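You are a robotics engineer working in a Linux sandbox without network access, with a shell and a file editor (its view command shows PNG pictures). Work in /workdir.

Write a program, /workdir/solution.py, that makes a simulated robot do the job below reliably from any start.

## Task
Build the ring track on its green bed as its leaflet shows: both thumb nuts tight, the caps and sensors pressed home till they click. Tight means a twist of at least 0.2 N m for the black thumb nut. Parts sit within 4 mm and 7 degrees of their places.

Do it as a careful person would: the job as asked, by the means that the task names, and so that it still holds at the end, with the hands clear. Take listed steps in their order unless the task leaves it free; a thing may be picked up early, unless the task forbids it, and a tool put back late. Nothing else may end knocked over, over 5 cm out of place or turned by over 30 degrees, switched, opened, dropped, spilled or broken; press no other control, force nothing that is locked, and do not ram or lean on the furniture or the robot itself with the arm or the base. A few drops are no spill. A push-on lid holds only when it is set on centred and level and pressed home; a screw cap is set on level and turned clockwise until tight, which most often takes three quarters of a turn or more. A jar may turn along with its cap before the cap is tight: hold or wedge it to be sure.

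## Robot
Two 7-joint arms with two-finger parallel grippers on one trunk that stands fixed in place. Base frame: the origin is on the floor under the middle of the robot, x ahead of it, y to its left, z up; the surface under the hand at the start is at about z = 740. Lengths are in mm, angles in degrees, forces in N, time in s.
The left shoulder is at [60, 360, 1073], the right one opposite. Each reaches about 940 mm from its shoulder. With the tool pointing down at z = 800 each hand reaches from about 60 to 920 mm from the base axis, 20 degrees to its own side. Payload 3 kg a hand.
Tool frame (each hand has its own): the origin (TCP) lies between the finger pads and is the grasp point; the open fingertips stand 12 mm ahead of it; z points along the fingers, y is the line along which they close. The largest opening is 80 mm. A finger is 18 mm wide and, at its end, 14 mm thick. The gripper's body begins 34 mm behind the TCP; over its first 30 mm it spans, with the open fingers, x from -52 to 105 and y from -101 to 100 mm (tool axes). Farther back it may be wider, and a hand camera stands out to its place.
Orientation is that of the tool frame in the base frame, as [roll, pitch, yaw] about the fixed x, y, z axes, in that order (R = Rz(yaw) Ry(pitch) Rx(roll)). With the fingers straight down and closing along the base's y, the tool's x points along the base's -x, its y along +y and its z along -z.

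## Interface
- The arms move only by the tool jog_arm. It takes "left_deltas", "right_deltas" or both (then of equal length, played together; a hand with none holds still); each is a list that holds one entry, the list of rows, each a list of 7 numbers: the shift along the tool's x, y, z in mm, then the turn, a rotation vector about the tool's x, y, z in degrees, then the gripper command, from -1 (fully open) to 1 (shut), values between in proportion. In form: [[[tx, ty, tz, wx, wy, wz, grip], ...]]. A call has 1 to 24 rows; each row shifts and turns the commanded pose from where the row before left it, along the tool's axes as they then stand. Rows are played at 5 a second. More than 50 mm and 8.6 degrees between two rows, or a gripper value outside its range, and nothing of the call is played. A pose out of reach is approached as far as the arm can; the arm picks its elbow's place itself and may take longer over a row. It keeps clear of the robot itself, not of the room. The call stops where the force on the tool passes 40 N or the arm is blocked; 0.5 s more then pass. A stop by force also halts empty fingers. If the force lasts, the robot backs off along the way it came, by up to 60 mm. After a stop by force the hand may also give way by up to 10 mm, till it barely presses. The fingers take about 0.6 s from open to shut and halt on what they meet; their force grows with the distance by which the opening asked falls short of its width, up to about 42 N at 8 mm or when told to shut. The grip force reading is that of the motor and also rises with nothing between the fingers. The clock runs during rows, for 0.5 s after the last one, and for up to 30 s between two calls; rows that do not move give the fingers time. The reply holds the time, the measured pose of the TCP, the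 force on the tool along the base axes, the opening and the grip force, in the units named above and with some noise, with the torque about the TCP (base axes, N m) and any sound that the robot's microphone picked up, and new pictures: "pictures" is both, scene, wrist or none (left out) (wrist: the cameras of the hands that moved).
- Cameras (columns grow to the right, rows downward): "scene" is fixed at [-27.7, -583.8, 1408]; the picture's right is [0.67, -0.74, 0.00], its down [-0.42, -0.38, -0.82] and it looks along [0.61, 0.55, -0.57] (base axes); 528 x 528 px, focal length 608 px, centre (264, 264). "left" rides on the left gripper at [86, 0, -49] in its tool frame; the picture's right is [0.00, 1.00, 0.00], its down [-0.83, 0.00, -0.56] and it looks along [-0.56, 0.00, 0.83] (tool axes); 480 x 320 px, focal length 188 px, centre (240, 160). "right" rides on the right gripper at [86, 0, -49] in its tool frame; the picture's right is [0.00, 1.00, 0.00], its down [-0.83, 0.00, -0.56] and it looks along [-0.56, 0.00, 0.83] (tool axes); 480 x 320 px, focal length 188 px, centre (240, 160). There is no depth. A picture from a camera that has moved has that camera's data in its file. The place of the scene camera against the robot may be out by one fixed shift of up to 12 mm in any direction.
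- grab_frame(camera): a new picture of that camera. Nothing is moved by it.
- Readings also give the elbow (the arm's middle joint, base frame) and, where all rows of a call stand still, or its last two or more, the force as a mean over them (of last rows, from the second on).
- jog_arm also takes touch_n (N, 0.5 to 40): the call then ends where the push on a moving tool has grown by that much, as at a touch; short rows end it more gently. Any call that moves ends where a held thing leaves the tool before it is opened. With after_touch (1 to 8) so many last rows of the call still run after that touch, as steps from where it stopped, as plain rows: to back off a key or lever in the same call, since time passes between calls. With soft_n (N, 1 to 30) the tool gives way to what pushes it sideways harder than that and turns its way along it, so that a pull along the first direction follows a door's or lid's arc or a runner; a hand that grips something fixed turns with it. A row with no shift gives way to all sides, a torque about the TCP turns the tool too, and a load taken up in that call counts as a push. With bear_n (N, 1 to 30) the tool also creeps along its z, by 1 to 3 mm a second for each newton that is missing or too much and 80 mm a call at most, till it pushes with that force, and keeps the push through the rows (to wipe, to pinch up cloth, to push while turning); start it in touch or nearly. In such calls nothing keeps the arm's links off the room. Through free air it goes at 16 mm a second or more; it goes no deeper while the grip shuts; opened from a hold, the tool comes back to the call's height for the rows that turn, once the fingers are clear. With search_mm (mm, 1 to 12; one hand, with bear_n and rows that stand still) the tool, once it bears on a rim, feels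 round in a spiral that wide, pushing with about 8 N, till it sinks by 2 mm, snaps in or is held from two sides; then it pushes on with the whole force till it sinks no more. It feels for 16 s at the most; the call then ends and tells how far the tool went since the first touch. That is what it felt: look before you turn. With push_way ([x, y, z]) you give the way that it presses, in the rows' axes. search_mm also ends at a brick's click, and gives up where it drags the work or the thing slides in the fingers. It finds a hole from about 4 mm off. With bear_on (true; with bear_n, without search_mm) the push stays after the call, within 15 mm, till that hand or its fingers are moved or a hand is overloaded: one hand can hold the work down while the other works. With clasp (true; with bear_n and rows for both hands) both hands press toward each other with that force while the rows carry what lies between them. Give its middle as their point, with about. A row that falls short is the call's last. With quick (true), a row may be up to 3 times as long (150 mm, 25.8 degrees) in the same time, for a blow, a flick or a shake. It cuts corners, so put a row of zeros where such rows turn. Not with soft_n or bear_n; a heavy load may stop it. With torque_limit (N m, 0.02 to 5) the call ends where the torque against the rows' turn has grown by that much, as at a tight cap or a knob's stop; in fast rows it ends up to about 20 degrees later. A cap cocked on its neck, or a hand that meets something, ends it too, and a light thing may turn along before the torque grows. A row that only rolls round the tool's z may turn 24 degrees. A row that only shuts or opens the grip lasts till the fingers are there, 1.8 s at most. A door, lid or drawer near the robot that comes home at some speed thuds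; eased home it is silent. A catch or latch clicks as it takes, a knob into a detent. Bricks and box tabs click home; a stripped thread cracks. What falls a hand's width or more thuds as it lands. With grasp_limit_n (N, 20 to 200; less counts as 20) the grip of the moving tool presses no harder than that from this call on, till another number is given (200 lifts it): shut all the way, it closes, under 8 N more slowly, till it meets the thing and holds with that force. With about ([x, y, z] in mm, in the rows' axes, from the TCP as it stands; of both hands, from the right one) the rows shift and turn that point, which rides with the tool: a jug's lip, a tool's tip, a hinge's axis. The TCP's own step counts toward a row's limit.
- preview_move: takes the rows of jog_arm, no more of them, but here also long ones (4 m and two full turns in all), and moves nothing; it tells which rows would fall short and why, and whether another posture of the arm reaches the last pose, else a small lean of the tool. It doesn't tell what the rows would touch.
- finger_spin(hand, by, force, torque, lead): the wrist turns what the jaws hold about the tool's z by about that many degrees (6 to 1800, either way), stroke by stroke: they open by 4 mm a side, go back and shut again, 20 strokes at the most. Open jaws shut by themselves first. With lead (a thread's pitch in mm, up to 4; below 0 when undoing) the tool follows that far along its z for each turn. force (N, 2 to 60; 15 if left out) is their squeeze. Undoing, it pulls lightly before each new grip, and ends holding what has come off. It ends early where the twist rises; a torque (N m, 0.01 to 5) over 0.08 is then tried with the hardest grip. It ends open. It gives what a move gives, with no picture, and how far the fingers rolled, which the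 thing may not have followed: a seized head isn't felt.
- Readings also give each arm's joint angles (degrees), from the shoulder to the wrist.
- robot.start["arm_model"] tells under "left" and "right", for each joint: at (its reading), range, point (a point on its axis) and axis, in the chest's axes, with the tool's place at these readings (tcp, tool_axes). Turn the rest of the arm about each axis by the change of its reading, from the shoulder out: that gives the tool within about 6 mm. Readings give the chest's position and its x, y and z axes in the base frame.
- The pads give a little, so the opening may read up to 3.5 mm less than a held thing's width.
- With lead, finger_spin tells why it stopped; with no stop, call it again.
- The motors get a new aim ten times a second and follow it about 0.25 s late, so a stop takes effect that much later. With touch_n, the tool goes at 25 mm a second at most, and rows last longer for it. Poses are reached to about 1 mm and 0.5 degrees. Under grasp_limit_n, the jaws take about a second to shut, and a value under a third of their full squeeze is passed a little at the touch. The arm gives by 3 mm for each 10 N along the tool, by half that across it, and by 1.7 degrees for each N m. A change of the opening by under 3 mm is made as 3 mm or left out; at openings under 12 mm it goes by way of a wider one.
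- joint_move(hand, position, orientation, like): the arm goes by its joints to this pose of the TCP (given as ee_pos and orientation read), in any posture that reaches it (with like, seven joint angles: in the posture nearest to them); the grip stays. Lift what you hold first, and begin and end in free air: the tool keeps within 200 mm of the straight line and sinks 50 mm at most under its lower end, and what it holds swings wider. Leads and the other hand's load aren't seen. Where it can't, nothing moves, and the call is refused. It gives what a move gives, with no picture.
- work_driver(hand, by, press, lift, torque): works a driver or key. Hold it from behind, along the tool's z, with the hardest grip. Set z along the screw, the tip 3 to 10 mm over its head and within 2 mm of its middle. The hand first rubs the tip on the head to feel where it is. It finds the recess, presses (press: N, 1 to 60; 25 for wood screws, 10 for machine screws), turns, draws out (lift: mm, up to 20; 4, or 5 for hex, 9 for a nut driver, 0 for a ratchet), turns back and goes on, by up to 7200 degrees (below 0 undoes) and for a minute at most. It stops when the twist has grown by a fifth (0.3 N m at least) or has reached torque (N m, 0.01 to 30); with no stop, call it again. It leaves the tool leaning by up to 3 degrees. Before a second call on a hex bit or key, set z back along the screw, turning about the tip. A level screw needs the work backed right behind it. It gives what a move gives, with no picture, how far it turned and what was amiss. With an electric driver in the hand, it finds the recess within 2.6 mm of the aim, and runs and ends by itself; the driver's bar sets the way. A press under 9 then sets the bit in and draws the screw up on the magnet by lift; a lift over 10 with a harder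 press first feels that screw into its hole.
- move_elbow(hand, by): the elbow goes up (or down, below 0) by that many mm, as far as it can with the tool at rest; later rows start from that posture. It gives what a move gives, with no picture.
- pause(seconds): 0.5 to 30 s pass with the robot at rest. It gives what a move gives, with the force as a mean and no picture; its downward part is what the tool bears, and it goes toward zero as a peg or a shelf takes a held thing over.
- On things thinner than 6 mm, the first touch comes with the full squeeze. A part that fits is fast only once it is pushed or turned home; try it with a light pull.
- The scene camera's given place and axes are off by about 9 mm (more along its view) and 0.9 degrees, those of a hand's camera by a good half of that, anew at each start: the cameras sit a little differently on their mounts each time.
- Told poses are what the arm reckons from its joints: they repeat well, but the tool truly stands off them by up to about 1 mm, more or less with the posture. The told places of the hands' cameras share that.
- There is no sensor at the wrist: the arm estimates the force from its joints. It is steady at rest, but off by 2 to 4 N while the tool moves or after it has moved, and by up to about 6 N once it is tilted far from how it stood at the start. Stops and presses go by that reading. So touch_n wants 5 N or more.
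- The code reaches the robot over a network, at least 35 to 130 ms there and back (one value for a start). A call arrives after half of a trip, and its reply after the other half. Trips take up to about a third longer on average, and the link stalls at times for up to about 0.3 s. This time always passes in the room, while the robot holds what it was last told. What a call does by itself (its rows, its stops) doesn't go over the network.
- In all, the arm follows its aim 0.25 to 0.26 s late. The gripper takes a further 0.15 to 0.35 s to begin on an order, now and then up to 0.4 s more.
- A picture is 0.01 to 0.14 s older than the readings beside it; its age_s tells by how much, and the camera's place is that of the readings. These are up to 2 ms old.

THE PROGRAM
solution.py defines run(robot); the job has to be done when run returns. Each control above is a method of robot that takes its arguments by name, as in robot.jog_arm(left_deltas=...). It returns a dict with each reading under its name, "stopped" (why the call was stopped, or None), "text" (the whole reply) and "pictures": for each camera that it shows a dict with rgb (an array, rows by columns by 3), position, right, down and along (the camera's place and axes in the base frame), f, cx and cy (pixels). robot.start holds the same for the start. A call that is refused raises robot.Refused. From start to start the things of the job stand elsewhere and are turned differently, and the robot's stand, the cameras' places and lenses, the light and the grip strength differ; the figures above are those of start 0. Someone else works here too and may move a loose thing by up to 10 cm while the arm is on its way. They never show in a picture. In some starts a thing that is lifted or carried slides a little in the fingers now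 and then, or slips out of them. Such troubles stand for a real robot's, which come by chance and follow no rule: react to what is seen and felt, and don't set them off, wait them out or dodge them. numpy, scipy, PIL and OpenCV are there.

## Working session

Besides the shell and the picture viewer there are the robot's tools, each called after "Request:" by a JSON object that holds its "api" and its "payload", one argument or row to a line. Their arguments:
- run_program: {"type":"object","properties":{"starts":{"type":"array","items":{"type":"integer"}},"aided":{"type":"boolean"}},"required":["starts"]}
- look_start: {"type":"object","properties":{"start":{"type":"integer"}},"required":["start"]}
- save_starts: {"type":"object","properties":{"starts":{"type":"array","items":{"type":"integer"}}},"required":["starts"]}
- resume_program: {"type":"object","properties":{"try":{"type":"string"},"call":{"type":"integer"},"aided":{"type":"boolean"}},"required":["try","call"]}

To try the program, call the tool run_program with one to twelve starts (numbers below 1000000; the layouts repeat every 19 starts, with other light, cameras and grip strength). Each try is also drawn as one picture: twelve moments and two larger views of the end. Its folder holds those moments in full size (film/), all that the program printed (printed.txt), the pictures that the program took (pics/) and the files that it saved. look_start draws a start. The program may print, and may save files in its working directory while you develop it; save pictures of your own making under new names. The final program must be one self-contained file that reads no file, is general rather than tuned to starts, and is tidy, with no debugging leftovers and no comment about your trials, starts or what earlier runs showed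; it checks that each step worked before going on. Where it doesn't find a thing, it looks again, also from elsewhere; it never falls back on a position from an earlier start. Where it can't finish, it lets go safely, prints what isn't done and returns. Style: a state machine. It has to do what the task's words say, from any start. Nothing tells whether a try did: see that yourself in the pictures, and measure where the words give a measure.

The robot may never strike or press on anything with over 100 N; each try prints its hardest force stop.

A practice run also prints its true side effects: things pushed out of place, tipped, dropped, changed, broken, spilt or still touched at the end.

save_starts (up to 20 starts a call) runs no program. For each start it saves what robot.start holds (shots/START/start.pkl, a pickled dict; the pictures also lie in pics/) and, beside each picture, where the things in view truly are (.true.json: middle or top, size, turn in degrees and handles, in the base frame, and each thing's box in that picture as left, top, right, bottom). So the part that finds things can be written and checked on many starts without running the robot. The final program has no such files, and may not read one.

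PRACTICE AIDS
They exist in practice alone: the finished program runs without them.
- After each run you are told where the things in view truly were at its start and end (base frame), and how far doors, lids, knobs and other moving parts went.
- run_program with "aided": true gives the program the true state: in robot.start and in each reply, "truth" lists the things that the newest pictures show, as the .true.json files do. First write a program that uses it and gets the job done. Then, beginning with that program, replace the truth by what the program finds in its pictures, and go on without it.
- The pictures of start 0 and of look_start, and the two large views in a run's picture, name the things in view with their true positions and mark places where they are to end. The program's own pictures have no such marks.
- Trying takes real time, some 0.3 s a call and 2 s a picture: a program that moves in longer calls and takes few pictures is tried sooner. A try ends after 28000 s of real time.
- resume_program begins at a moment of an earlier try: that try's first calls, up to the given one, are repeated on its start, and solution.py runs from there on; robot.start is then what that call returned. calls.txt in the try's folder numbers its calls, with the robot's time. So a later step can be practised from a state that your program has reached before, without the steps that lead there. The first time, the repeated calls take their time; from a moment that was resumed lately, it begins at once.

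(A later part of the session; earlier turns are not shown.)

Request:
{"api": "run_program", "payload": {
  "starts": [222,224,225,226,227,228,229,230,231,232,239,242]
}}

```text
start 222: the program ran to its end; ended at 1573 s after 617 calls; force stops 1, the hardest at 40 N; side effects: none; picture: runs/063_start222/film.png
truly, at the start (base frame, mm): leaf spring middle [574.0, -86.0, 780.0], turned -90.0 degrees; leaf spring middle [622.0, -90.0, 780.0], turned -90.0 degrees; magnet coil middle [480.0, -122.0, 760.0], turned -123.0 degrees; balance weight middle [528.0, 99.0, 749.0], turned -98.0 degrees; balance weight middle [534.0, 25.0, 749.0], turned 128.0 degrees; track carrier middle [545.0, 212.0, 768.0], turned 151.0 degrees; ring chute middle [616.0, 333.0, 750.0], turned -12.0 degrees; cover rail middle [610.0, 415.0, 744.0], turned 1.0 degrees; end stop middle [714.0, 0.0, 747.0], turned 7.0 degrees; weight cap middle [638.0, -262.0, 746.0], turned 126.0 degrees; weight cap middle [760.0, -49.0, 746.0], turned 79.0 degrees; black thumb nut middle [591.0, -162.0, 749.0], turned 164.0 degrees; black thumb nut middle [645.0, -144.0, 749.0], turned -137.0 degrees; ring sensor middle [736.0, 238.0, 748.0], turned 116.0 degrees; ring sensor middle [776.0, -138.0, 748.0], turned 40.0 degrees; bending roller middle [509.0, -327.0, 747.0], turned -90.0 degrees
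truly, at the end (base frame, mm): leaf spring middle [644.0, 143.0, 797.0], turned -90.0 degrees; leaf spring middle [644.0, 37.0, 797.0], turned -90.0 degrees; magnet coil middle [644.0, 90.0, 780.0], turned -180.0 degrees; balance weight middle [644.0, -4.0, 769.0], turned -161.0 degrees; balance weight middle [644.0, 184.0, 769.0], turned 22.0 degrees; track carrier middle [644.0, 82.0, 843.0], turned -89.0 degrees; ring chute middle [644.0, 80.0, 854.0], turned -90.0 degrees; cover rail middle [644.0, 89.0, 858.0], turned -90.0 degrees; end stop middle [645.0, -17.0, 860.0], turned 90.0 degrees; weight cap middle [644.0, 184.0, 786.0], turned 126.0 degrees; weight cap middle [644.0, -4.0, 786.0], turned 125.0 degrees; black thumb nut middle [654.0, 118.0, 871.0], turned -178.0 degrees; black thumb nut middle [654.0, 46.0, 871.0], turned 173.0 degrees; ring sensor middle [636.0, 11.0, 871.0], turned 92.0 degrees; ring sensor middle [635.0, 168.0, 871.0], turned 166.0 degrees; ring track leaflet middle [906.0, 90.0, 873.0], turned -90.0 degrees
The coil is in place.
The left spring is in place.
The right spring is in place.
The left weight is in place.
The right weight is in place.
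The left cap is in place.
The right cap is in place.
The carrier is in place.
The chute is in place.
The rail is in place.
The left nut is in place.
The right nut is in place.
The stop is in place.
The left sensor is in place.
carry: the left arm was stopped: stopped in row 24 (left hand): the held thing left the tool; the commanded pose is now the measured one
carry: the right arm was stopped: stopped in row 21 (right hand): the held thing left the tool; the commanded pose is now the measured one
carry: the left arm was stopped: stopped in row 14 (left hand): the held thing left the tool; the commanded pose is now the measured one
The right sensor is in place.
The ring track is built.

start 224: the program ran to its end; ended at 1700 s after 694 calls; force stops 0; side effects: none; picture: runs/063_start224/film.png
truly, at the start (base frame, mm): leaf spring middle [574.0, -186.0, 780.0], turned -90.0 degrees; leaf spring middle [622.0, -190.0, 780.0], turned -90.0 degrees; magnet coil middle [562.0, 8.0, 760.0], turned -167.0 degrees; balance weight middle [681.0, -290.0, 749.0], turned 84.0 degrees; balance weight middle [580.0, -257.0, 749.0], turned 117.0 degrees; track carrier middle [667.0, 156.0, 768.0], turned -164.0 degrees; ring chute middle [644.0, 233.0, 750.0], turned 0.0 degrees; cover rail middle [636.0, 300.0, 744.0], turned 4.0 degrees; end stop middle [502.0, -52.0, 747.0], turned 82.0 degrees; weight cap middle [518.0, -200.0, 746.0], turned -165.0 degrees; weight cap middle [534.0, -367.0, 746.0], turned 170.0 degrees; black thumb nut middle [559.0, -71.0, 749.0], turned -114.0 degrees; black thumb nut middle [740.0, -116.0, 749.0], turned 132.0 degrees; ring sensor middle [628.0, -368.0, 748.0], turned 10.0 degrees; ring sensor middle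 [503.0, -2.0, 748.0], turned 146.0 degrees; roller cap middle [579.0, -417.0, 746.0], turned -90.0 degrees
truly, at the end (base frame, mm): 
The coil is in place.
The left spring is in place.
The right spring is in place.
The left weight is in place.
The right weight is in place.
The left cap is in place.
The right cap is in place.
The carrier is in place.
The chute is in place.
The rail is in place.
The left nut is in place.
The right nut is in place.
The stop is in place.
The left sensor is in place.
Giving up: too many tries to find the missing parts
Not done: right sensor

start 225: the program ran to its end; ended at 1274 s after 486 calls; force stops 0; side effects: none; picture: runs/063_start225/film.png
truly, at the start (base frame, mm): leaf spring middle [524.0, -136.0, 780.0], turned -90.0 degrees; leaf spring middle [572.0, -140.0, 780.0], turned -90.0 degrees; magnet coil middle [612.0, -225.0, 760.0], turned 172.0 degrees; balance weight middle [805.0, -279.0, 749.0], turned 119.0 degrees; balance weight middle [420.0, 9.0, 749.0], turned 7.0 degrees; track carrier middle [440.0, 160.0, 768.0], turned 107.0 degrees; ring chute middle [569.0, 294.0, 750.0], turned 0.0 degrees; cover rail middle [611.0, 360.0, 744.0], turned 4.0 degrees; end stop middle [748.0, -244.0, 747.0], turned 9.0 degrees; weight cap middle [492.0, 14.0, 746.0], turned 36.0 degrees; weight cap middle [764.0, -195.0, 746.0], turned 97.0 degrees; black thumb nut middle [553.0, -279.0, 749.0], turned 114.0 degrees; black thumb nut middle [512.0, 67.0, 749.0], turned 164.0 degrees; ring sensor middle [716.0, -115.0, 748.0], turned 62.0 degrees; ring sensor middle [400.0, -279.0, 748.0], turned -107.0 degrees; roller cap middle [529.0, -367.0, 746.0], turned -90.0 degrees
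truly, at the end (base frame, mm): leaf spring middle [594.0, -13.0, 797.0], turned -90.0 degrees; leaf spring middle [594.0, 93.0, 797.0], turned -90.0 degrees; magnet coil middle [594.0, 40.0, 780.0], turned -90.0 degrees; balance weight middle [594.0, -54.0, 769.0], turned -59.0 degrees; balance weight middle [594.0, 134.0, 769.0], turned 97.0 degrees; track carrier middle [594.0, 32.0, 843.0], turned -90.0 degrees; ring chute middle [594.0, 30.0, 854.0], turned -90.0 degrees; cover rail middle [594.0, 40.0, 858.0], turned -90.0 degrees; end stop middle [594.0, -67.0, 860.0], turned 90.0 degrees; weight cap middle [594.0, 134.0, 786.0], turned 63.0 degrees; weight cap middle [594.0, -54.0, 786.0], turned 132.0 degrees; black thumb nut middle [604.0, 68.0, 871.0], turned 137.0 degrees; black thumb nut middle [604.0, -4.0, 871.0], turned -169.0 degrees; ring sensor middle [586.0, -39.0, 871.0], turned -86.0 degrees; ring sensor middle [586.0, 118.0, 871.0], turned -135.0 degrees; ring track leaflet middle [847.0, 57.0, 873.0], turned -90.0 degrees
The coil is in place.
The left spring is in place.
The right spring is in place.
The left weight is in place.
lift: the right arm was stopped: stopped in row 4 (right hand): the held thing left the tool; the commanded pose is now the measured one
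The right weight is in place.
The left cap is in place.
The right cap is in place.
The carrier is in place.
The chute is in place.
The rail is in place.
The left nut is in place.
The right nut is in place.
The stop is in place.
The left sensor is in place.
The right sensor is in place.
The ring track is built.

start 226: the program ran to its end; ended at 1225 s after 466 calls; force stops 0; side effects: none; picture: runs/063_start226/film.png
truly, at the start (base frame, mm): leaf spring middle [574.0, -186.0, 780.0], turned -90.0 degrees; leaf spring middle [622.0, -190.0, 780.0], turned -90.0 degrees; magnet coil middle [488.0, -20.0, 760.0], turned -137.0 degrees; balance weight middle [746.0, -59.0, 749.0], turned 112.0 degrees; balance weight middle [754.0, -179.0, 749.0], turned 0.0 degrees; track carrier middle [635.0, 152.0, 768.0], turned -15.0 degrees; ring chute middle [665.0, 237.0, 750.0], turned -4.0 degrees; cover rail middle [634.0, 311.0, 744.0], turned 2.0 degrees; end stop middle [782.0, -422.0, 747.0], turned -86.0 degrees; weight cap middle [470.0, -236.0, 746.0], turned 146.0 degrees; weight cap middle [527.0, -156.0, 746.0], turned 164.0 degrees; black thumb nut middle [751.0, 70.0, 749.0], turned 161.0 degrees; black thumb nut middle [513.0, -290.0, 749.0], turned -144.0 degrees; ring sensor middle [606.0, -327.0, 748.0], turned 115.0 degrees; ring sensor middle [629.0, -288.0, 748.0], turned -117.0 degrees; bending roller middle [509.0, -427.0, 747.0], turned -90.0 degrees
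truly, at the end (base frame, mm): leaf spring middle [644.0, -63.0, 797.0], turned -90.0 degrees; leaf spring middle [644.0, 43.0, 797.0], turned -90.0 degrees; magnet coil middle [644.0, -10.0, 780.0], turned -90.0 degrees; balance weight middle [644.0, -104.0, 769.0], turned -110.0 degrees; balance weight middle [644.0, 84.0, 769.0], turned 60.0 degrees; track carrier middle [644.0, -18.0, 843.0], turned -89.0 degrees; ring chute middle [644.0, -21.0, 854.0], turned -90.0 degrees; cover rail middle [644.0, -11.0, 858.0], turned -90.0 degrees; end stop middle [644.0, -118.0, 860.0], turned 90.0 degrees; weight cap middle [644.0, -104.0, 786.0], turned -154.0 degrees; weight cap middle [644.0, 84.0, 786.0], turned -135.0 degrees; black thumb nut middle [654.0, -54.0, 871.0], turned 177.0 degrees; black thumb nut middle [654.0, 18.0, 871.0], turned -129.0 degrees; ring sensor middle [636.0, -89.0, 871.0], turned -90.0 degrees; ring sensor middle [635.0, 68.0, 871.0], turned 151.0 degrees; ring track leaflet middle [906.0, -10.0, 873.0], turned -90.0 degrees
The coil is in place.
The left spring is in place.
The right spring is in place.
The left weight is in place.
The right weight is in place.
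The left cap is in place.
The right cap is in place.
The carrier is in place.
The chute is in place.
carry: the left arm was stopped: stopped in row 17 (left hand): the held thing left the tool; the commanded pose is now the measured one
The rail is in place.
The left nut is in place.
The right nut is in place.
The stop is in place.
The left sensor is in place.
The right sensor is in place.
The ring track is built.

start 227: the program ran to its end; ended at 1186 s after 470 calls; force stops 0; side effects: none; picture: runs/063_start227/film.png
truly, at the start (base frame, mm): leaf spring middle [474.0, -186.0, 780.0], turned -90.0 degrees; leaf spring middle [522.0, -190.0, 780.0], turned -90.0 degrees; magnet coil middle [400.0, -233.0, 760.0], turned 7.0 degrees; balance weight middle [434.0, -19.0, 749.0], turned -131.0 degrees; balance weight middle [584.0, -233.0, 749.0], turned 54.0 degrees; track carrier middle [414.0, 71.0, 768.0], turned 168.0 degrees; ring chute middle [453.0, 185.0, 750.0], turned -2.0 degrees; cover rail middle [525.0, 304.0, 744.0], turned 5.0 degrees; end stop middle [665.0, -339.0, 747.0], turned -87.0 degrees; weight cap middle [382.0, -2.0, 746.0], turned -77.0 degrees; weight cap middle [477.0, -382.0, 746.0], turned 99.0 degrees; black thumb nut middle [458.0, -231.0, 749.0], turned -104.0 degrees; black thumb nut middle [522.0, -351.0, 749.0], turned 34.0 degrees; ring sensor middle [574.0, 122.0, 748.0], turned 98.0 degrees; ring sensor middle [412.0, -325.0, 748.0], turned -18.0 degrees; roller cap middle [479.0, -417.0, 746.0], turned -90.0 degrees
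truly, at the end (base frame, mm): leaf spring middle [544.0, -63.0, 797.0], turned -90.0 degrees; leaf spring middle [544.0, 43.0, 797.0], turned -90.0 degrees; magnet coil middle [544.0, -10.0, 780.0], turned 90.0 degrees; balance weight middle [544.0, -104.0, 769.0], turned 141.0 degrees; balance weight middle [544.0, 84.0, 769.0], turned 24.0 degrees; track carrier middle [545.0, -18.0, 843.0], turned -90.0 degrees; ring chute middle [545.0, -21.0, 854.0], turned -90.0 degrees; cover rail middle [545.0, -11.0, 858.0], turned -90.0 degrees; end stop middle [545.0, -118.0, 860.0], turned -90.0 degrees; weight cap middle [544.0, 84.0, 786.0], turned -44.0 degrees; weight cap middle [544.0, -104.0, 786.0], turned 84.0 degrees; black thumb nut middle [554.0, 18.0, 871.0], turned -4.0 degrees; black thumb nut middle [555.0, -54.0, 871.0], turned 40.0 degrees; ring sensor middle [536.0, -89.0, 871.0], turned -62.0 degrees; ring sensor middle [537.0, 68.0, 871.0], turned 60.0 degrees; ring track leaflet middle [806.0, -10.0, 873.0], turned -90.0 degrees
The coil is in place.
The left spring is in place.
The right spring is in place.
The left weight is in place.
The right weight is in place.
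The left cap is in place.
The right cap is in place.
The carrier is in place.
The chute is in place.
The rail is in place.
The left nut is in place.
The right nut is in place.
The stop is in place.
The left sensor is in place.
The right sensor is in place.
The ring track is built.

start 228: the program ran to its end; ended at 1438 s after 580 calls; force stops 0; side effects: none; picture: runs/063_start228/film.png
truly, at the start (base frame, mm): leaf spring middle [524.0, -186.0, 780.0], turned -90.0 degrees; leaf spring middle [572.0, -190.0, 780.0], turned -90.0 degrees; magnet coil middle [689.0, -99.0, 760.0], turned 20.0 degrees; balance weight middle [433.0, -54.0, 749.0], turned -80.0 degrees; balance weight middle [570.0, -248.0, 749.0], turned -41.0 degrees; track carrier middle [707.0, 65.0, 768.0], turned -91.0 degrees; ring chute middle [643.0, 246.0, 750.0], turned -2.0 degrees; cover rail middle [464.0, 234.0, 744.0], turned -72.0 degrees; end stop middle [500.0, -336.0, 747.0], turned -7.0 degrees; weight cap middle [648.0, -326.0, 746.0], turned 102.0 degrees; weight cap middle [696.0, -298.0, 746.0], turned -16.0 degrees; black thumb nut middle [491.0, -278.0, 749.0], turned 117.0 degrees; black thumb nut middle [571.0, -384.0, 749.0], turned -147.0 degrees; ring sensor middle [703.0, -363.0, 748.0], turned -128.0 degrees; ring sensor middle [658.0, 39.0, 748.0], turned -63.0 degrees; roller cap middle [529.0, -417.0, 746.0], turned -90.0 degrees
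truly, at the end (base frame, mm): leaf spring middle [594.0, -63.0, 797.0], turned -90.0 degrees; leaf spring middle [594.0, 43.0, 797.0], turned -90.0 degrees; magnet coil middle [594.0, -10.0, 780.0], turned 90.0 degrees; balance weight middle [594.0, 84.0, 769.0], turned 24.0 degrees; balance weight middle [594.0, -104.0, 769.0], turned -169.0 degrees; track carrier middle [594.0, -18.0, 843.0], turned -90.0 degrees; ring chute middle [593.0, -20.0, 854.0], turned -90.0 degrees; cover rail middle [593.0, -11.0, 858.0], turned -90.0 degrees; end stop middle [594.0, -118.0, 860.0], turned 90.0 degrees; weight cap middle [594.0, 84.0, 786.0], turned 144.0 degrees; weight cap middle [594.0, -104.0, 786.0], turned 41.0 degrees; black thumb nut middle [604.0, 18.0, 871.0], turned 158.0 degrees; black thumb nut middle [604.0, -54.0, 871.0], turned -94.0 degrees; ring sensor middle [586.0, -89.0, 871.0], turned 32.0 degrees; ring sensor middle [585.0, 68.0, 871.0], turned -100.0 degrees; bending roller middle [459.0, -427.0, 747.0], turned -90.0 degrees
The coil is in place.
The left spring is in place.
The right spring is in place.
The left weight is in place.
The right weight is in place.
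The left cap is in place.
The right cap is in place.
The carrier is in place.
The chute is in place.
The rail is in place.
The left nut is in place.
The right nut is in place.
The stop is in place.
The left sensor is in place.
The right sensor is in place.
The ring track is built.

start 229: the program ran to its end; ended at 1400 s after 557 calls; force stops 0; side effects: none; picture: runs/063_start229/film.png
truly, at the start (base frame, mm): leaf spring middle [474.0, -86.0, 780.0], turned -90.0 degrees; leaf spring middle [522.0, -90.0, 780.0], turned -90.0 degrees; magnet coil middle [389.0, -122.0, 760.0], turned -140.0 degrees; balance weight middle [391.0, 33.0, 749.0], turned 88.0 degrees; balance weight middle [486.0, 94.0, 749.0], turned -127.0 degrees; track carrier middle [565.0, 230.0, 768.0], turned 170.0 degrees; ring chute middle [574.0, 332.0, 750.0], turned 2.0 degrees; cover rail middle [484.0, 398.0, 744.0], turned -179.0 degrees; end stop middle [585.0, -160.0, 747.0], turned 21.0 degrees; weight cap middle [520.0, -51.0, 746.0], turned -16.0 degrees; weight cap middle [487.0, -186.0, 746.0], turned -126.0 degrees; black thumb nut middle [466.0, -19.0, 749.0], turned 86.0 degrees; black thumb nut middle [638.0, 14.0, 749.0], turned 49.0 degrees; ring sensor middle [592.0, -269.0, 748.0], turned -109.0 degrees; ring sensor middle [500.0, 195.0, 748.0], turned 176.0 degrees; ring track leaflet middle [806.0, 90.0, 873.0], turned -90.0 degrees
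truly, at the end (base frame, mm): leaf spring middle [544.0, 37.0, 797.0], turned -90.0 degrees; leaf spring middle [544.0, 143.0, 797.0], turned -90.0 degrees; magnet coil middle [544.0, 90.0, 780.0], turned -89.0 degrees; balance weight middle [544.0, 184.0, 769.0], turned 72.0 degrees; balance weight middle [544.0, -4.0, 769.0], turned 6.0 degrees; track carrier middle [544.0, 82.0, 843.0], turned -90.0 degrees; ring chute middle [544.0, 79.0, 854.0], turned -90.0 degrees; cover rail middle [544.0, 89.0, 858.0], turned -90.0 degrees; end stop middle [544.0, -18.0, 860.0], turned 90.0 degrees; weight cap middle [544.0, -4.0, 786.0], turned -31.0 degrees; weight cap middle [544.0, 184.0, 786.0], turned -137.0 degrees; black thumb nut middle [554.0, 46.0, 871.0], turned 77.0 degrees; black thumb nut middle [554.0, 118.0, 871.0], turned -150.0 degrees; ring sensor middle [536.0, 10.0, 871.0], turned -76.0 degrees; ring sensor middle [536.0, 167.0, 871.0], turned -28.0 degrees; ring track leaflet middle [806.0, 90.0, 873.0], turned -90.0 degrees
The coil is in place.
The left spring is in place.
The right spring is in place.
The left weight is in place.
The right weight is in place.
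The left cap is in place.
The right cap is in place.
The carrier is in place.
The chute is in place.
lift: the left arm was stopped: stopped in row 4 (left hand): the held thing left the tool; the commanded pose is now the measured one
The rail is in place.
The left nut is in place.
The right nut is in place.
carry: the right arm was stopped: stopped in row 4 (right hand): the held thing left the tool; the commanded pose is now the measured one
The stop is in place.
The left sensor is in place.
The right sensor is in place.
The ring track is built.

start 230: the program ran to its end; ended at 1174 s after 449 calls; force stops 0; side effects: none; picture: runs/063_start230/film.png
truly, at the start (base frame, mm): leaf spring middle [424.0, -36.0, 780.0], turned -90.0 degrees; leaf spring middle [472.0, -40.0, 780.0], turned -90.0 degrees; magnet coil middle [591.0, 55.0, 760.0], turned 154.0 degrees; balance weight middle [468.0, -103.0, 749.0], turned -162.0 degrees; balance weight middle [351.0, -117.0, 749.0], turned -76.0 degrees; track carrier middle [588.0, 296.0, 768.0], turned -61.0 degrees; ring chute middle [370.0, 118.0, 750.0], turned -123.0 degrees; cover rail middle [414.0, 350.0, 744.0], turned -157.0 degrees; end stop middle [573.0, -127.0, 747.0], turned -47.0 degrees; weight cap middle [552.0, -210.0, 746.0], turned -27.0 degrees; weight cap middle [417.0, -118.0, 746.0], turned 87.0 degrees; black thumb nut middle [701.0, -196.0, 749.0], turned 11.0 degrees; black thumb nut middle [429.0, -182.0, 749.0], turned -172.0 degrees; ring sensor middle [301.0, -168.0, 748.0], turned 49.0 degrees; ring sensor middle [375.0, -216.0, 748.0], turned 27.0 degrees; ring track leaflet middle [756.0, 140.0, 873.0], turned -90.0 degrees
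truly, at the end (base frame, mm): leaf spring middle [494.0, 87.0, 797.0], turned -90.0 degrees; leaf spring middle [494.0, 193.0, 797.0], turned -90.0 degrees; magnet coil middle [494.0, 140.0, 780.0], turned -90.0 degrees; balance weight middle [494.0, 46.0, 769.0], turned -115.0 degrees; balance weight middle [494.0, 234.0, 769.0], turned 27.0 degrees; track carrier middle [494.0, 132.0, 843.0], turned -90.0 degrees; ring chute middle [494.0, 130.0, 854.0], turned -91.0 degrees; cover rail middle [494.0, 139.0, 858.0], turned -91.0 degrees; end stop middle [492.0, 33.0, 861.0], turned -91.0 degrees; weight cap middle [494.0, 46.0, 786.0], turned 38.0 degrees; weight cap middle [494.0, 234.0, 786.0], turned 72.0 degrees; black thumb nut middle [504.0, 168.0, 871.0], turned 34.0 degrees; black thumb nut middle [504.0, 96.0, 871.0], turned -149.0 degrees; ring sensor middle [485.0, 61.0, 871.0], turned 59.0 degrees; ring sensor middle [487.0, 218.0, 871.0], turned 59.0 degrees; thrust washer middle [359.0, -414.0, 744.0], turned -90.0 degrees
The coil is in place.
The left spring is in place.
The right spring is in place.
The left weight is in place.
The right weight is in place.
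The left cap is in place.
The right cap is in place.
The carrier is in place.
The chute is in place.
The rail is in place.
The left nut is in place.
The right nut is in place.
The stop is in place.
The left sensor is in place.
The right sensor is in place.
The ring track is built.

start 231: the program ran to its end; ended at 1337 s after 524 calls; force stops 0; side effects: none; picture: runs/063_start231/film.png
truly, at the start (base frame, mm): leaf spring middle [574.0, -36.0, 780.0], turned -90.0 degrees; leaf spring middle [622.0, -40.0, 780.0], turned -90.0 degrees; magnet coil middle [759.0, -169.0, 760.0], turned 155.0 degrees; balance weight middle [726.0, 111.0, 749.0], turned -153.0 degrees; balance weight middle [480.0, 33.0, 749.0], turned -176.0 degrees; track carrier middle [565.0, 293.0, 768.0], turned 1.0 degrees; ring chute middle [680.0, 387.0, 750.0], turned 1.0 degrees; cover rail middle [660.0, 464.0, 744.0], turned -3.0 degrees; end stop middle [575.0, -187.0, 747.0], turned -60.0 degrees; weight cap middle [537.0, 188.0, 746.0], turned 162.0 degrees; weight cap middle [516.0, -28.0, 746.0], turned -109.0 degrees; black thumb nut middle [758.0, 8.0, 749.0], turned -160.0 degrees; black thumb nut middle [633.0, -112.0, 749.0], turned -27.0 degrees; ring sensor middle [742.0, 201.0, 748.0], turned -71.0 degrees; ring sensor middle [699.0, -215.0, 748.0], turned 44.0 degrees; roller cap middle [579.0, -267.0, 746.0], turned -90.0 degrees
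truly, at the end (base frame, mm): leaf spring middle [644.0, 87.0, 797.0], turned -90.0 degrees; leaf spring middle [644.0, 193.0, 797.0], turned -90.0 degrees; magnet coil middle [644.0, 140.0, 780.0], turned 180.0 degrees; balance weight middle [644.0, 46.0, 769.0], turned 146.0 degrees; balance weight middle [644.0, 234.0, 769.0], turned -113.0 degrees; track carrier middle [644.0, 132.0, 843.0], turned -90.0 degrees; ring chute middle [644.0, 130.0, 854.0], turned -90.0 degrees; cover rail middle [644.0, 139.0, 858.0], turned -89.0 degrees; end stop middle [645.0, 32.0, 860.0], turned -90.0 degrees; weight cap middle [644.0, 234.0, 786.0], turned 120.0 degrees; weight cap middle [644.0, 46.0, 786.0], turned -48.0 degrees; black thumb nut middle [654.0, 96.0, 871.0], turned 28.0 degrees; black thumb nut middle [654.0, 168.0, 871.0], turned 1.0 degrees; ring sensor middle [637.0, 60.0, 871.0], turned -110.0 degrees; ring sensor middle [634.0, 217.0, 871.0], turned 166.0 degrees; ring track leaflet middle [906.0, 140.0, 873.0], turned -90.0 degrees
The coil is in place.
The left spring is in place.
The right spring is in place.
The left weight is in place.
The right weight is in place.
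The left cap is in place.
The right cap is in place.
The carrier is in place.
The chute is in place.
The rail is in place.
The left nut is in place.
The right nut is in place.
The stop is in place.
The left sensor is in place.
The right sensor is in place.
The ring track is built.

start 232: the program ran to its end; ended at 1359 s after 538 calls; force stops 1, the hardest at 40 N; side effects: none; picture: runs/063_start232/film.png
truly, at the start (base frame, mm): leaf spring middle [574.0, -36.0, 780.0], turned -90.0 degrees; leaf spring middle [622.0, -40.0, 780.0], turned -90.0 degrees; magnet coil middle [835.0, -129.0, 760.0], turned 67.0 degrees; balance weight middle [563.0, 67.0, 749.0], turned -178.0 degrees; balance weight middle [621.0, -135.0, 749.0], turned -97.0 degrees; track carrier middle [508.0, 239.0, 768.0], turned -126.0 degrees; ring chute middle [639.0, 372.0, 750.0], turned -5.0 degrees; cover rail middle [625.0, 459.0, 744.0], turned -5.0 degrees; end stop middle [487.0, 45.0, 747.0], turned 141.0 degrees; weight cap middle [634.0, -84.0, 746.0], turned 28.0 degrees; weight cap middle [485.0, -88.0, 746.0], turned -113.0 degrees; black thumb nut middle [719.0, 88.0, 749.0], turned -15.0 degrees; black thumb nut middle [690.0, -2.0, 749.0], turned 32.0 degrees; ring sensor middle [511.0, 135.0, 748.0], turned -56.0 degrees; ring sensor middle [723.0, 144.0, 748.0], turned 75.0 degrees; roller cap middle [579.0, -267.0, 746.0], turned -90.0 degrees
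truly, at the end (base frame, mm): leaf spring middle [644.0, 87.0, 797.0], turned -90.0 degrees; leaf spring middle [644.0, 193.0, 797.0], turned -90.0 degrees; magnet coil middle [644.0, 140.0, 780.0], turned 90.0 degrees; balance weight middle [644.0, 234.0, 769.0], turned -104.0 degrees; balance weight middle [644.0, 46.0, 769.0], turned -8.0 degrees; track carrier middle [644.0, 132.0, 843.0], turned -90.0 degrees; ring chute middle [644.0, 129.0, 854.0], turned -90.0 degrees; cover rail middle [644.0, 139.0, 858.0], turned -90.0 degrees; end stop middle [645.0, 32.0, 860.0], turned 90.0 degrees; weight cap middle [644.0, 46.0, 786.0], turned 3.0 degrees; weight cap middle [644.0, 234.0, 786.0], turned -137.0 degrees; black thumb nut middle [654.0, 168.0, 871.0], turned -3.0 degrees; black thumb nut middle [655.0, 96.0, 871.0], turned -35.0 degrees; ring sensor middle [637.0, 60.0, 871.0], turned -75.0 degrees; ring sensor middle [636.0, 217.0, 871.0], turned 91.0 degrees; ring track leaflet middle [896.0, 189.0, 873.0], turned -89.0 degrees
The coil is in place.
The left spring is in place.
The right spring is in place.
The left weight is in place.
The right weight is in place.
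The left cap is in place.
The right cap is in place.
The carrier is in place.
The chute is in place.
The rail is in place.
The left nut is in place.
The right nut is in place.
The stop is in place.
The left sensor is in place.
The right sensor is in place.
The ring track is built.

start 239: the program ran to its end; ended at 1227 s after 522 calls; force stops 0; side effects: none; picture: runs/063_start239/film.png
truly, at the start (base frame, mm): leaf spring middle [474.0, -36.0, 780.0], turned -90.0 degrees; leaf spring middle [522.0, -40.0, 780.0], turned -90.0 degrees; magnet coil middle [678.0, -108.0, 760.0], turned 174.0 degrees; balance weight middle [407.0, 95.0, 749.0], turned -143.0 degrees; balance weight middle [658.0, 79.0, 749.0], turned 180.0 degrees; track carrier middle [429.0, 275.0, 768.0], turned 178.0 degrees; ring chute middle [544.0, 383.0, 750.0], turned 0.0 degrees; cover rail middle [569.0, 446.0, 744.0], turned -1.0 degrees; end stop middle [376.0, 7.0, 747.0], turned -126.0 degrees; weight cap middle [611.0, -106.0, 746.0], turned -27.0 degrees; weight cap middle [431.0, -141.0, 746.0], turned -37.0 degrees; black thumb nut middle [494.0, 8.0, 749.0], turned 85.0 degrees; black thumb nut middle [356.0, -154.0, 749.0], turned -80.0 degrees; ring sensor middle [549.0, -239.0, 748.0], turned -127.0 degrees; ring sensor middle [683.0, -13.0, 748.0], turned 102.0 degrees; wire former middle [584.0, -326.0, 751.0], turned -90.0 degrees
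truly, at the end (base frame, mm): 
The coil is in place.
The left spring is in place.
The right spring is in place.
The left weight is in place.
carry: the left arm was stopped: stopped in row 8 (left hand): the held thing left the tool; the commanded pose is now the measured one
The right weight is in place.
The left cap is in place.
The right cap is in place.
The carrier is in place.
The chute is in place.
The rail is in place.
The left nut is in place.
The right nut is in place.
The stop is in place.
The left sensor is in place.
The right sensor is in place.
The ring track is built.

start 242: the program ran to its end; ended at 1454 s after 594 calls; force stops 0; side effects: none; picture: runs/063_start242/film.png
truly, at the start (base frame, mm): leaf spring middle [674.0, -186.0, 780.0], turned -90.0 degrees; leaf spring middle [722.0, -190.0, 780.0], turned -90.0 degrees; magnet coil middle [601.0, -317.0, 760.0], turned 91.0 degrees; balance weight middle [617.0, -11.0, 749.0], turned 140.0 degrees; balance weight middle [633.0, -131.0, 749.0], turned -119.0 degrees; track carrier middle [617.0, 88.0, 768.0], turned 38.0 degrees; ring chute middle [658.0, 241.0, 750.0], turned 2.0 degrees; cover rail middle [727.0, 307.0, 744.0], turned -1.0 degrees; end stop middle [806.0, -233.0, 747.0], turned 9.0 degrees; weight cap middle [819.0, 9.0, 746.0], turned -41.0 degrees; weight cap middle [704.0, -352.0, 746.0], turned 96.0 degrees; black thumb nut middle [775.0, -353.0, 749.0], turned 100.0 degrees; black thumb nut middle [794.0, -298.0, 749.0], turned 35.0 degrees; ring sensor middle [885.0, -98.0, 748.0], turned 40.0 degrees; ring sensor middle [840.0, 126.0, 748.0], turned -89.0 degrees; bending roller middle [609.0, -427.0, 747.0], turned -90.0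 degrees
truly, at the end (base frame, mm): leaf spring middle [744.0, -63.0, 797.0], turned -90.0 degrees; leaf spring middle [744.0, 43.0, 797.0], turned -90.0 degrees; magnet coil middle [744.0, -10.0, 780.0], turned -179.0 degrees; balance weight middle [744.0, 84.0, 769.0], turned -128.0 degrees; balance weight middle [744.0, -104.0, 769.0], turned -167.0 degrees; track carrier middle [745.0, -18.0, 843.0], turned -90.0 degrees; ring chute middle [745.0, -20.0, 854.0], turned -90.0 degrees; cover rail middle [745.0, -11.0, 858.0], turned -89.0 degrees; end stop middle [745.0, -117.0, 860.0], turned -90.0 degrees; weight cap middle [744.0, 84.0, 786.0], turned 144.0 degrees; weight cap middle [744.0, -104.0, 786.0], turned 155.0 degrees; black thumb nut middle [754.0, 18.0, 871.0], turned 129.0 degrees; black thumb nut middle [755.0, -54.0, 871.0], turned 26.0 degrees; ring sensor middle [738.0, -90.0, 871.0], turned -85.0 degrees; ring sensor middle [736.0, 67.0, 871.0], turned -76.0 degrees; ring track leaflet middle [1006.0, -10.0, 873.0], turned -90.0 degrees
The coil is in place.
The left spring is in place.
The right spring is in place.
The left weight is in place.
The right weight is in place.
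The left cap is in place.
The right cap is in place.
The carrier is in place.
The chute is in place.
carry: the left arm was stopped: stopped in row 5 (left hand): the held thing left the tool; the commanded pose is now the measured one
The rail is in place.
The left nut is in place.
The right nut is in place.
The stop is in place.
The left sensor is in place.
The right sensor is in place.
The ring track is built.
```

```bash
cd /workdir && cmp solution.py final_063.py && echo same; ls runs/063_start224 runs/063_start239; cat runs/063_start224/printed.txt; cat runs/063_start239/printed.txt; wc -l solution.py; ls src
```

```text
same
runs/063_start224:
calls.txt
film
film.png
pics
printed.txt
solution.py

runs/063_start239:
calls.txt
film
film.png
pics
printed.txt
solution.py
The coil is in place.
The left spring is in place.
The right spring is in place.
The left weight is in place.
The right weight is in place.
The left cap is in place.
The right cap is in place.
The carrier is in place.
The chute is in place.
The rail is in place.
The left nut is in place.
The right nut is in place.
The stop is in place.
The left sensor is in place.
Giving up: too many tries to find the missing parts
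Not done: right sensor
The coil is in place.
The left spring is in place.
The right spring is in place.
The left weight is in place.
carry: the left arm was stopped: stopped in row 8 (left hand): the held thing left the tool; the commanded pose is now the measured one
The right weight is in place.
The left cap is in place.
The right cap is in place.
The carrier is in place.
The chute is in place.
The rail is in place.
The left nut is in place.
The right nut is in place.
The stop is in place.
The left sensor is in place.
The right sensor is in place.
The ring track is built.
2326 solution.py
a_geometry.py
b_models.py
c_vision.py
d_finder.py
e_arm.py
f_plan.py
g_steps.py
h_world.py
i_planner.py
z_machine.py
```

View /workdir/runs/063_start239/film.png

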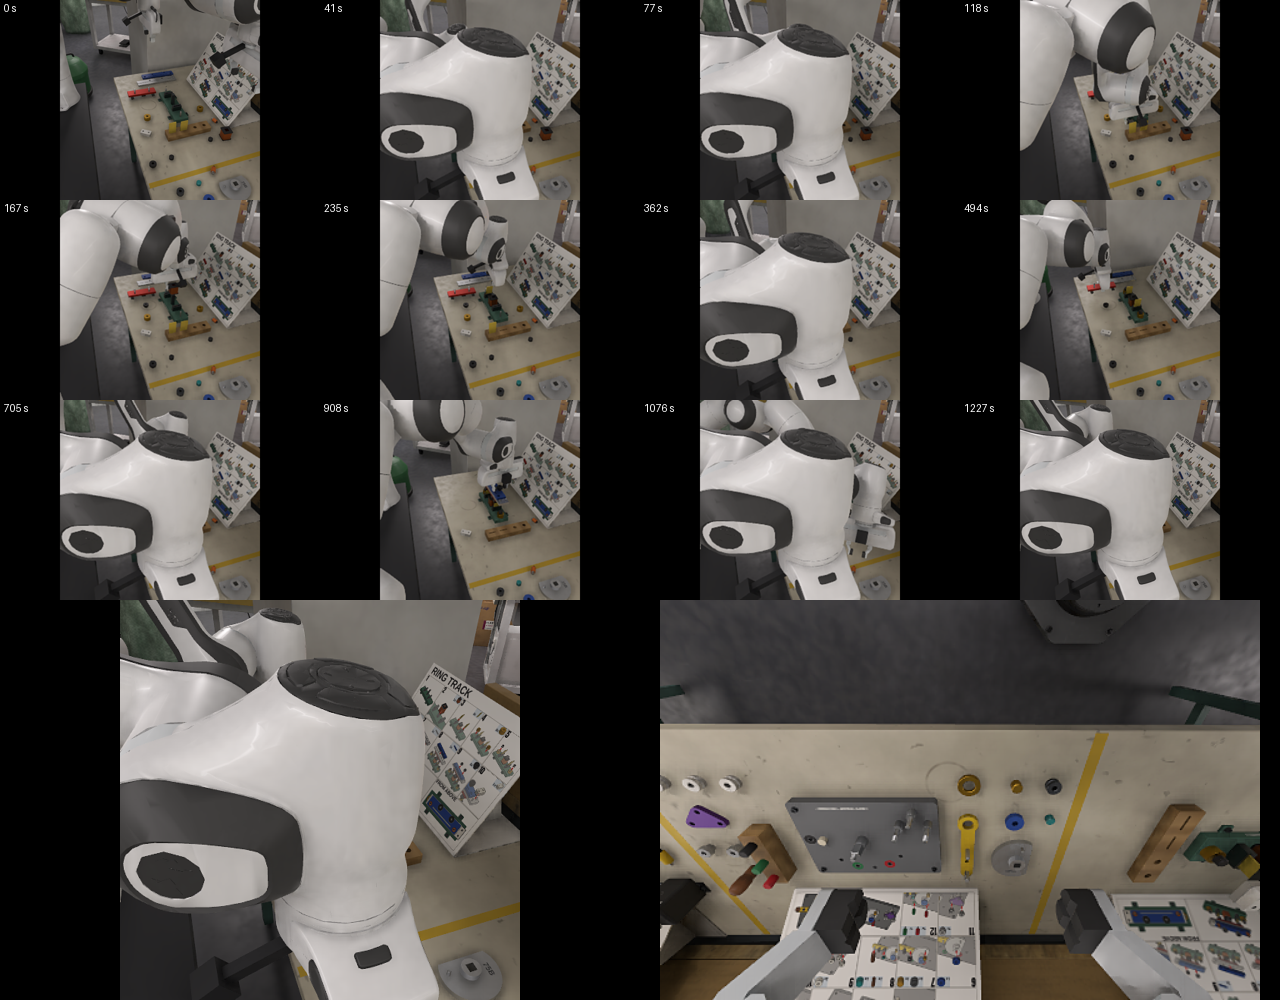

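View /workdir/runs/063_start224/film.png

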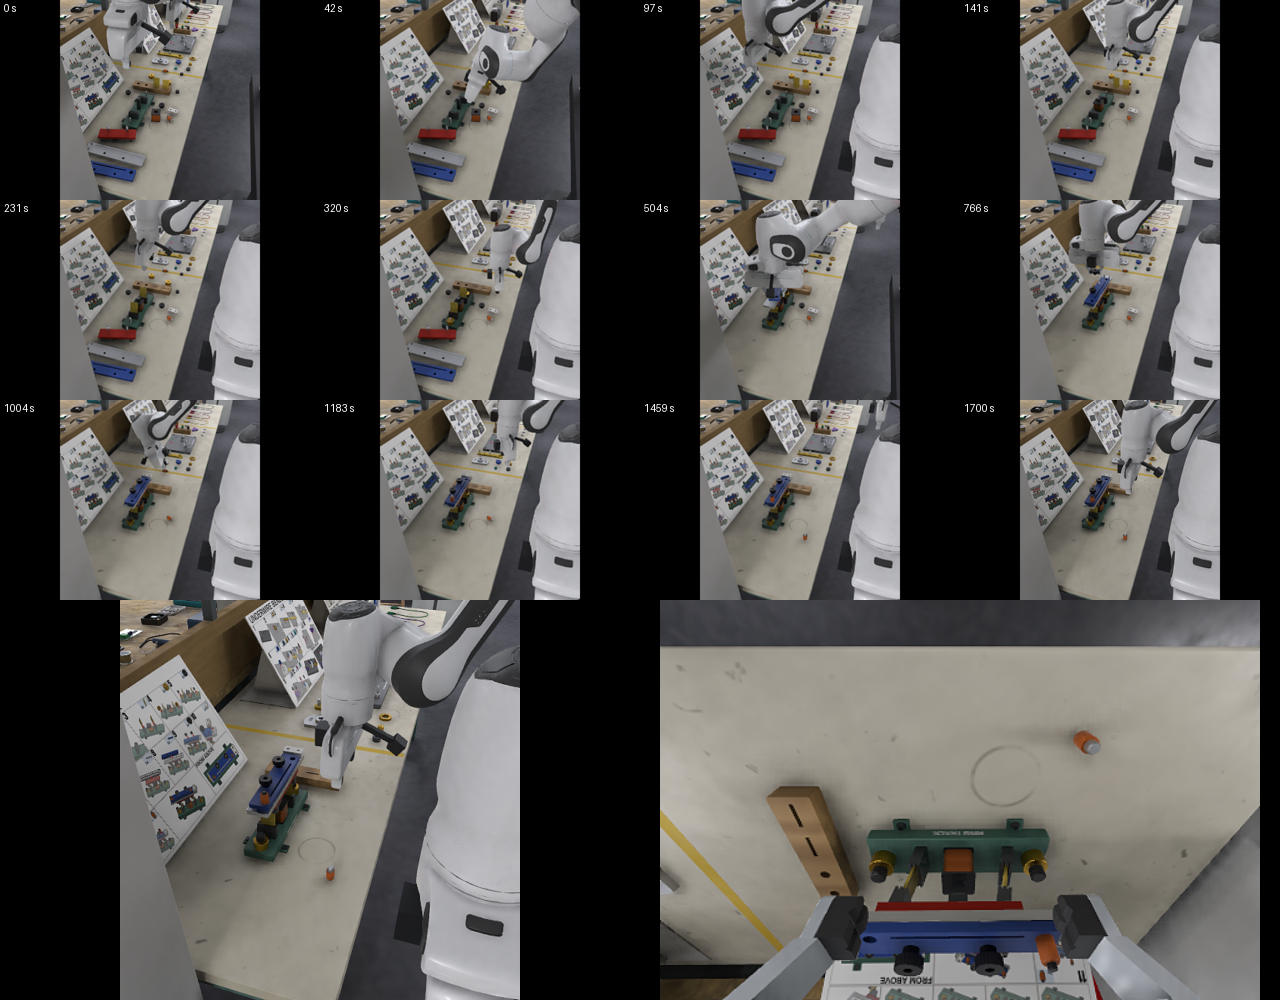

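```bash
cd /workdir && ls runs/063_start224/film runs/063_start224/pics | tail -80; tail -150 runs/063_start224/calls.txt | cut -c1-200
```

```text
669_right.json
669_right.png
671_right.json
671_right.png
673_right.json
673_right.png
676_left.json
676_left.png
678_left.json
678_left.png
680_left.json
680_left.png
682_left.json
682_left.png
685_right.json
685_right.png
687_right.json
687_right.png
689_right.json
689_right.png
691_right.json
691_right.png
693_right.json
693_right.png
696_right.json
696_right.png
699_left.json
699_left.png
701_left.json
701_left.png
703_left.json
703_left.png
705_left.json
705_left.png
707_left.json
707_left.png
709_left.json
709_left.png
711_left.json
711_left.png
713_left.json
713_left.png
716_right.json
716_right.png
718_right.json
718_right.png
720_right.json
720_right.png
722_right.json
722_right.png
724_right.json
724_right.png
727_right.json
727_right.png
729_right.json
729_right.png
731_right.json
731_right.png
734_left.json
734_left.png
736_left.json
736_left.png
738_left.json
738_left.png
740_left.json
740_left.png
742_left.json
742_left.png
745_right.json
745_right.png
747_right.json
747_right.png
749_right.json
749_right.png
751_right.json
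751_right.png
753_right.json
753_right.png
755_right.json
755_right.png
545 1356.8 s jog_arm
546 1360.7 s jog_arm
547 1362.8 s jog_arm
548 1365.0 s jog_arm
549 1366.8 s jog_arm
550 1368.4 s jog_arm
551 1369.2 s jog_arm
552 1370.6 s jog_arm
553 1372.0 s jog_arm
554 1372.8 s jog_arm
555 1384.0 s jog_arm
556 1385.0 s jog_arm
557 1387.2 s joint_move
558 1387.3 s preview_move
559 1387.4 s preview_move
560 1392.8 s jog_arm
561 1395.2 s jog_arm
562 1396.2 s jog_arm
563 1396.9 s jog_arm
564 1402.4 s jog_arm
565 1405.0 s jog_arm
566 1405.8 s jog_arm
567 1407.5 s jog_arm
568 1408.3 s jog_arm
569 1409.9 s jog_arm
570 1410.7 s jog_arm
571 1416.6 s jog_arm
572 1421.2 s jog_arm
573 1422.0 s jog_arm
574 1423.8 s jog_arm
575 1424.5 s jog_arm
576 1426.7 s jog_arm
577 1427.5 s jog_arm
578 1429.3 s jog_arm
579 1430.1 s jog_arm
580 1431.9 s jog_arm
581 1432.7 s jog_arm
582 1437.0 s jog_arm
583 1440.4 s jog_arm
584 1441.2 s jog_arm
585 1443.0 s jog_arm
586 1443.8 s jog_arm
587 1446.1 s jog_arm
588 1446.9 s jog_arm
589 1448.7 s jog_arm
590 1449.4 s jog_arm
591 1451.2 s jog_arm
592 1452.0 s jog_arm
593 1459.4 s jog_arm
594 1464.0 s jog_arm
595 1464.8 s jog_arm
596 1466.5 s jog_arm
597 1467.3 s jog_arm
598 1469.5 s jog_arm
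599 1470.3 s jog_arm
600 1472.1 s jog_arm
601 1472.8 s jog_arm
602 1474.6 s jog_arm
603 1475.4 s jog_arm
604 1480.0 s jog_arm
605 1483.2 s jog_arm
606 1483.9 s jog_arm
607 1485.7 s jog_arm
608 1486.5 s jog_arm
609 1488.7 s jog_arm
610 1489.5 s jog_arm
611 1491.4 s jog_arm
612 1492.2 s jog_arm
613 1494.0 s jog_arm
614 1494.8 s jog_arm
615 1502.4 s jog_arm
616 1507.1 s jog_arm
617 1507.9 s jog_arm
618 1509.7 s jog_arm
619 1510.5 s jog_arm
620 1512.7 s jog_arm
621 1513.4 s jog_arm
622 1515.2 s jog_arm
623 1516.0 s jog_arm
624 1519.8 s jog_arm
625 1523.6 s jog_arm
626 1524.4 s jog_arm
627 1526.1 s jog_arm
628 1526.9 s jog_arm
629 1528.7 s jog_arm
630 1529.5 s jog_arm
631 1531.7 s jog_arm
632 1532.4 s jog_arm
633 1534.4 s jog_arm
634 1535.2 s jog_arm
635 1537.1 s jog_arm
636 1537.9 s jog_arm
637 1559.0 s jog_arm
638 1563.2 s jog_arm
639 1564.0 s jog_arm
640 1565.7 s jog_arm
641 1566.5 s jog_arm
642 1568.1 s jog_arm
643 1568.8 s jog_arm
644 1576.4 s jog_arm
645 1577.2 s jog_arm
646 1579.1 s jog_arm
647 1579.9 s jog_arm
648 1582.1 s jog_arm
649 1582.9 s jog_arm
650 1584.7 s jog_arm
651 1585.5 s jog_arm
652 1587.3 s jog_arm
653 1588.1 s jog_arm
654 1592.7 s jog_arm
655 1595.8 s jog_arm
656 1596.6 s jog_arm
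657 1598.4 s jog_arm
658 1599.2 s jog_arm
659 1601.4 s jog_arm
660 1602.1 s jog_arm
661 1603.9 s jog_arm
662 1604.7 s jog_arm
663 1606.5 s jog_arm
664 1607.3 s jog_arm
665 1639.2 s jog_arm
666 1640.0 s jog_arm
667 1641.6 s jog_arm
668 1642.4 s jog_arm
669 1644.0 s jog_arm
670 1644.7 s jog_arm
671 1659.0 s jog_arm
672 1663.7 s jog_arm
673 1664.5 s jog_arm
674 1666.3 s jog_arm
675 1667.1 s jog_arm
676 1669.2 s jog_arm
677 1670.0 s jog_arm
678 1671.8 s jog_arm
679 1672.6 s jog_arm
680 1674.3 s jog_arm
681 1675.1 s jog_arm
682 1679.5 s jog_arm
683 1682.7 s jog_arm
684 1683.5 s jog_arm
685 1685.2 s jog_arm
686 1686.0 s jog_arm
687 1688.2 s jog_arm
688 1689.0 s jog_arm
689 1690.9 s jog_arm
690 1691.7 s jog_arm
691 1693.5 s jog_arm
692 1694.2 s jog_arm
693 1699.0 s jog_arm
694 1699.8 s jog_arm
```

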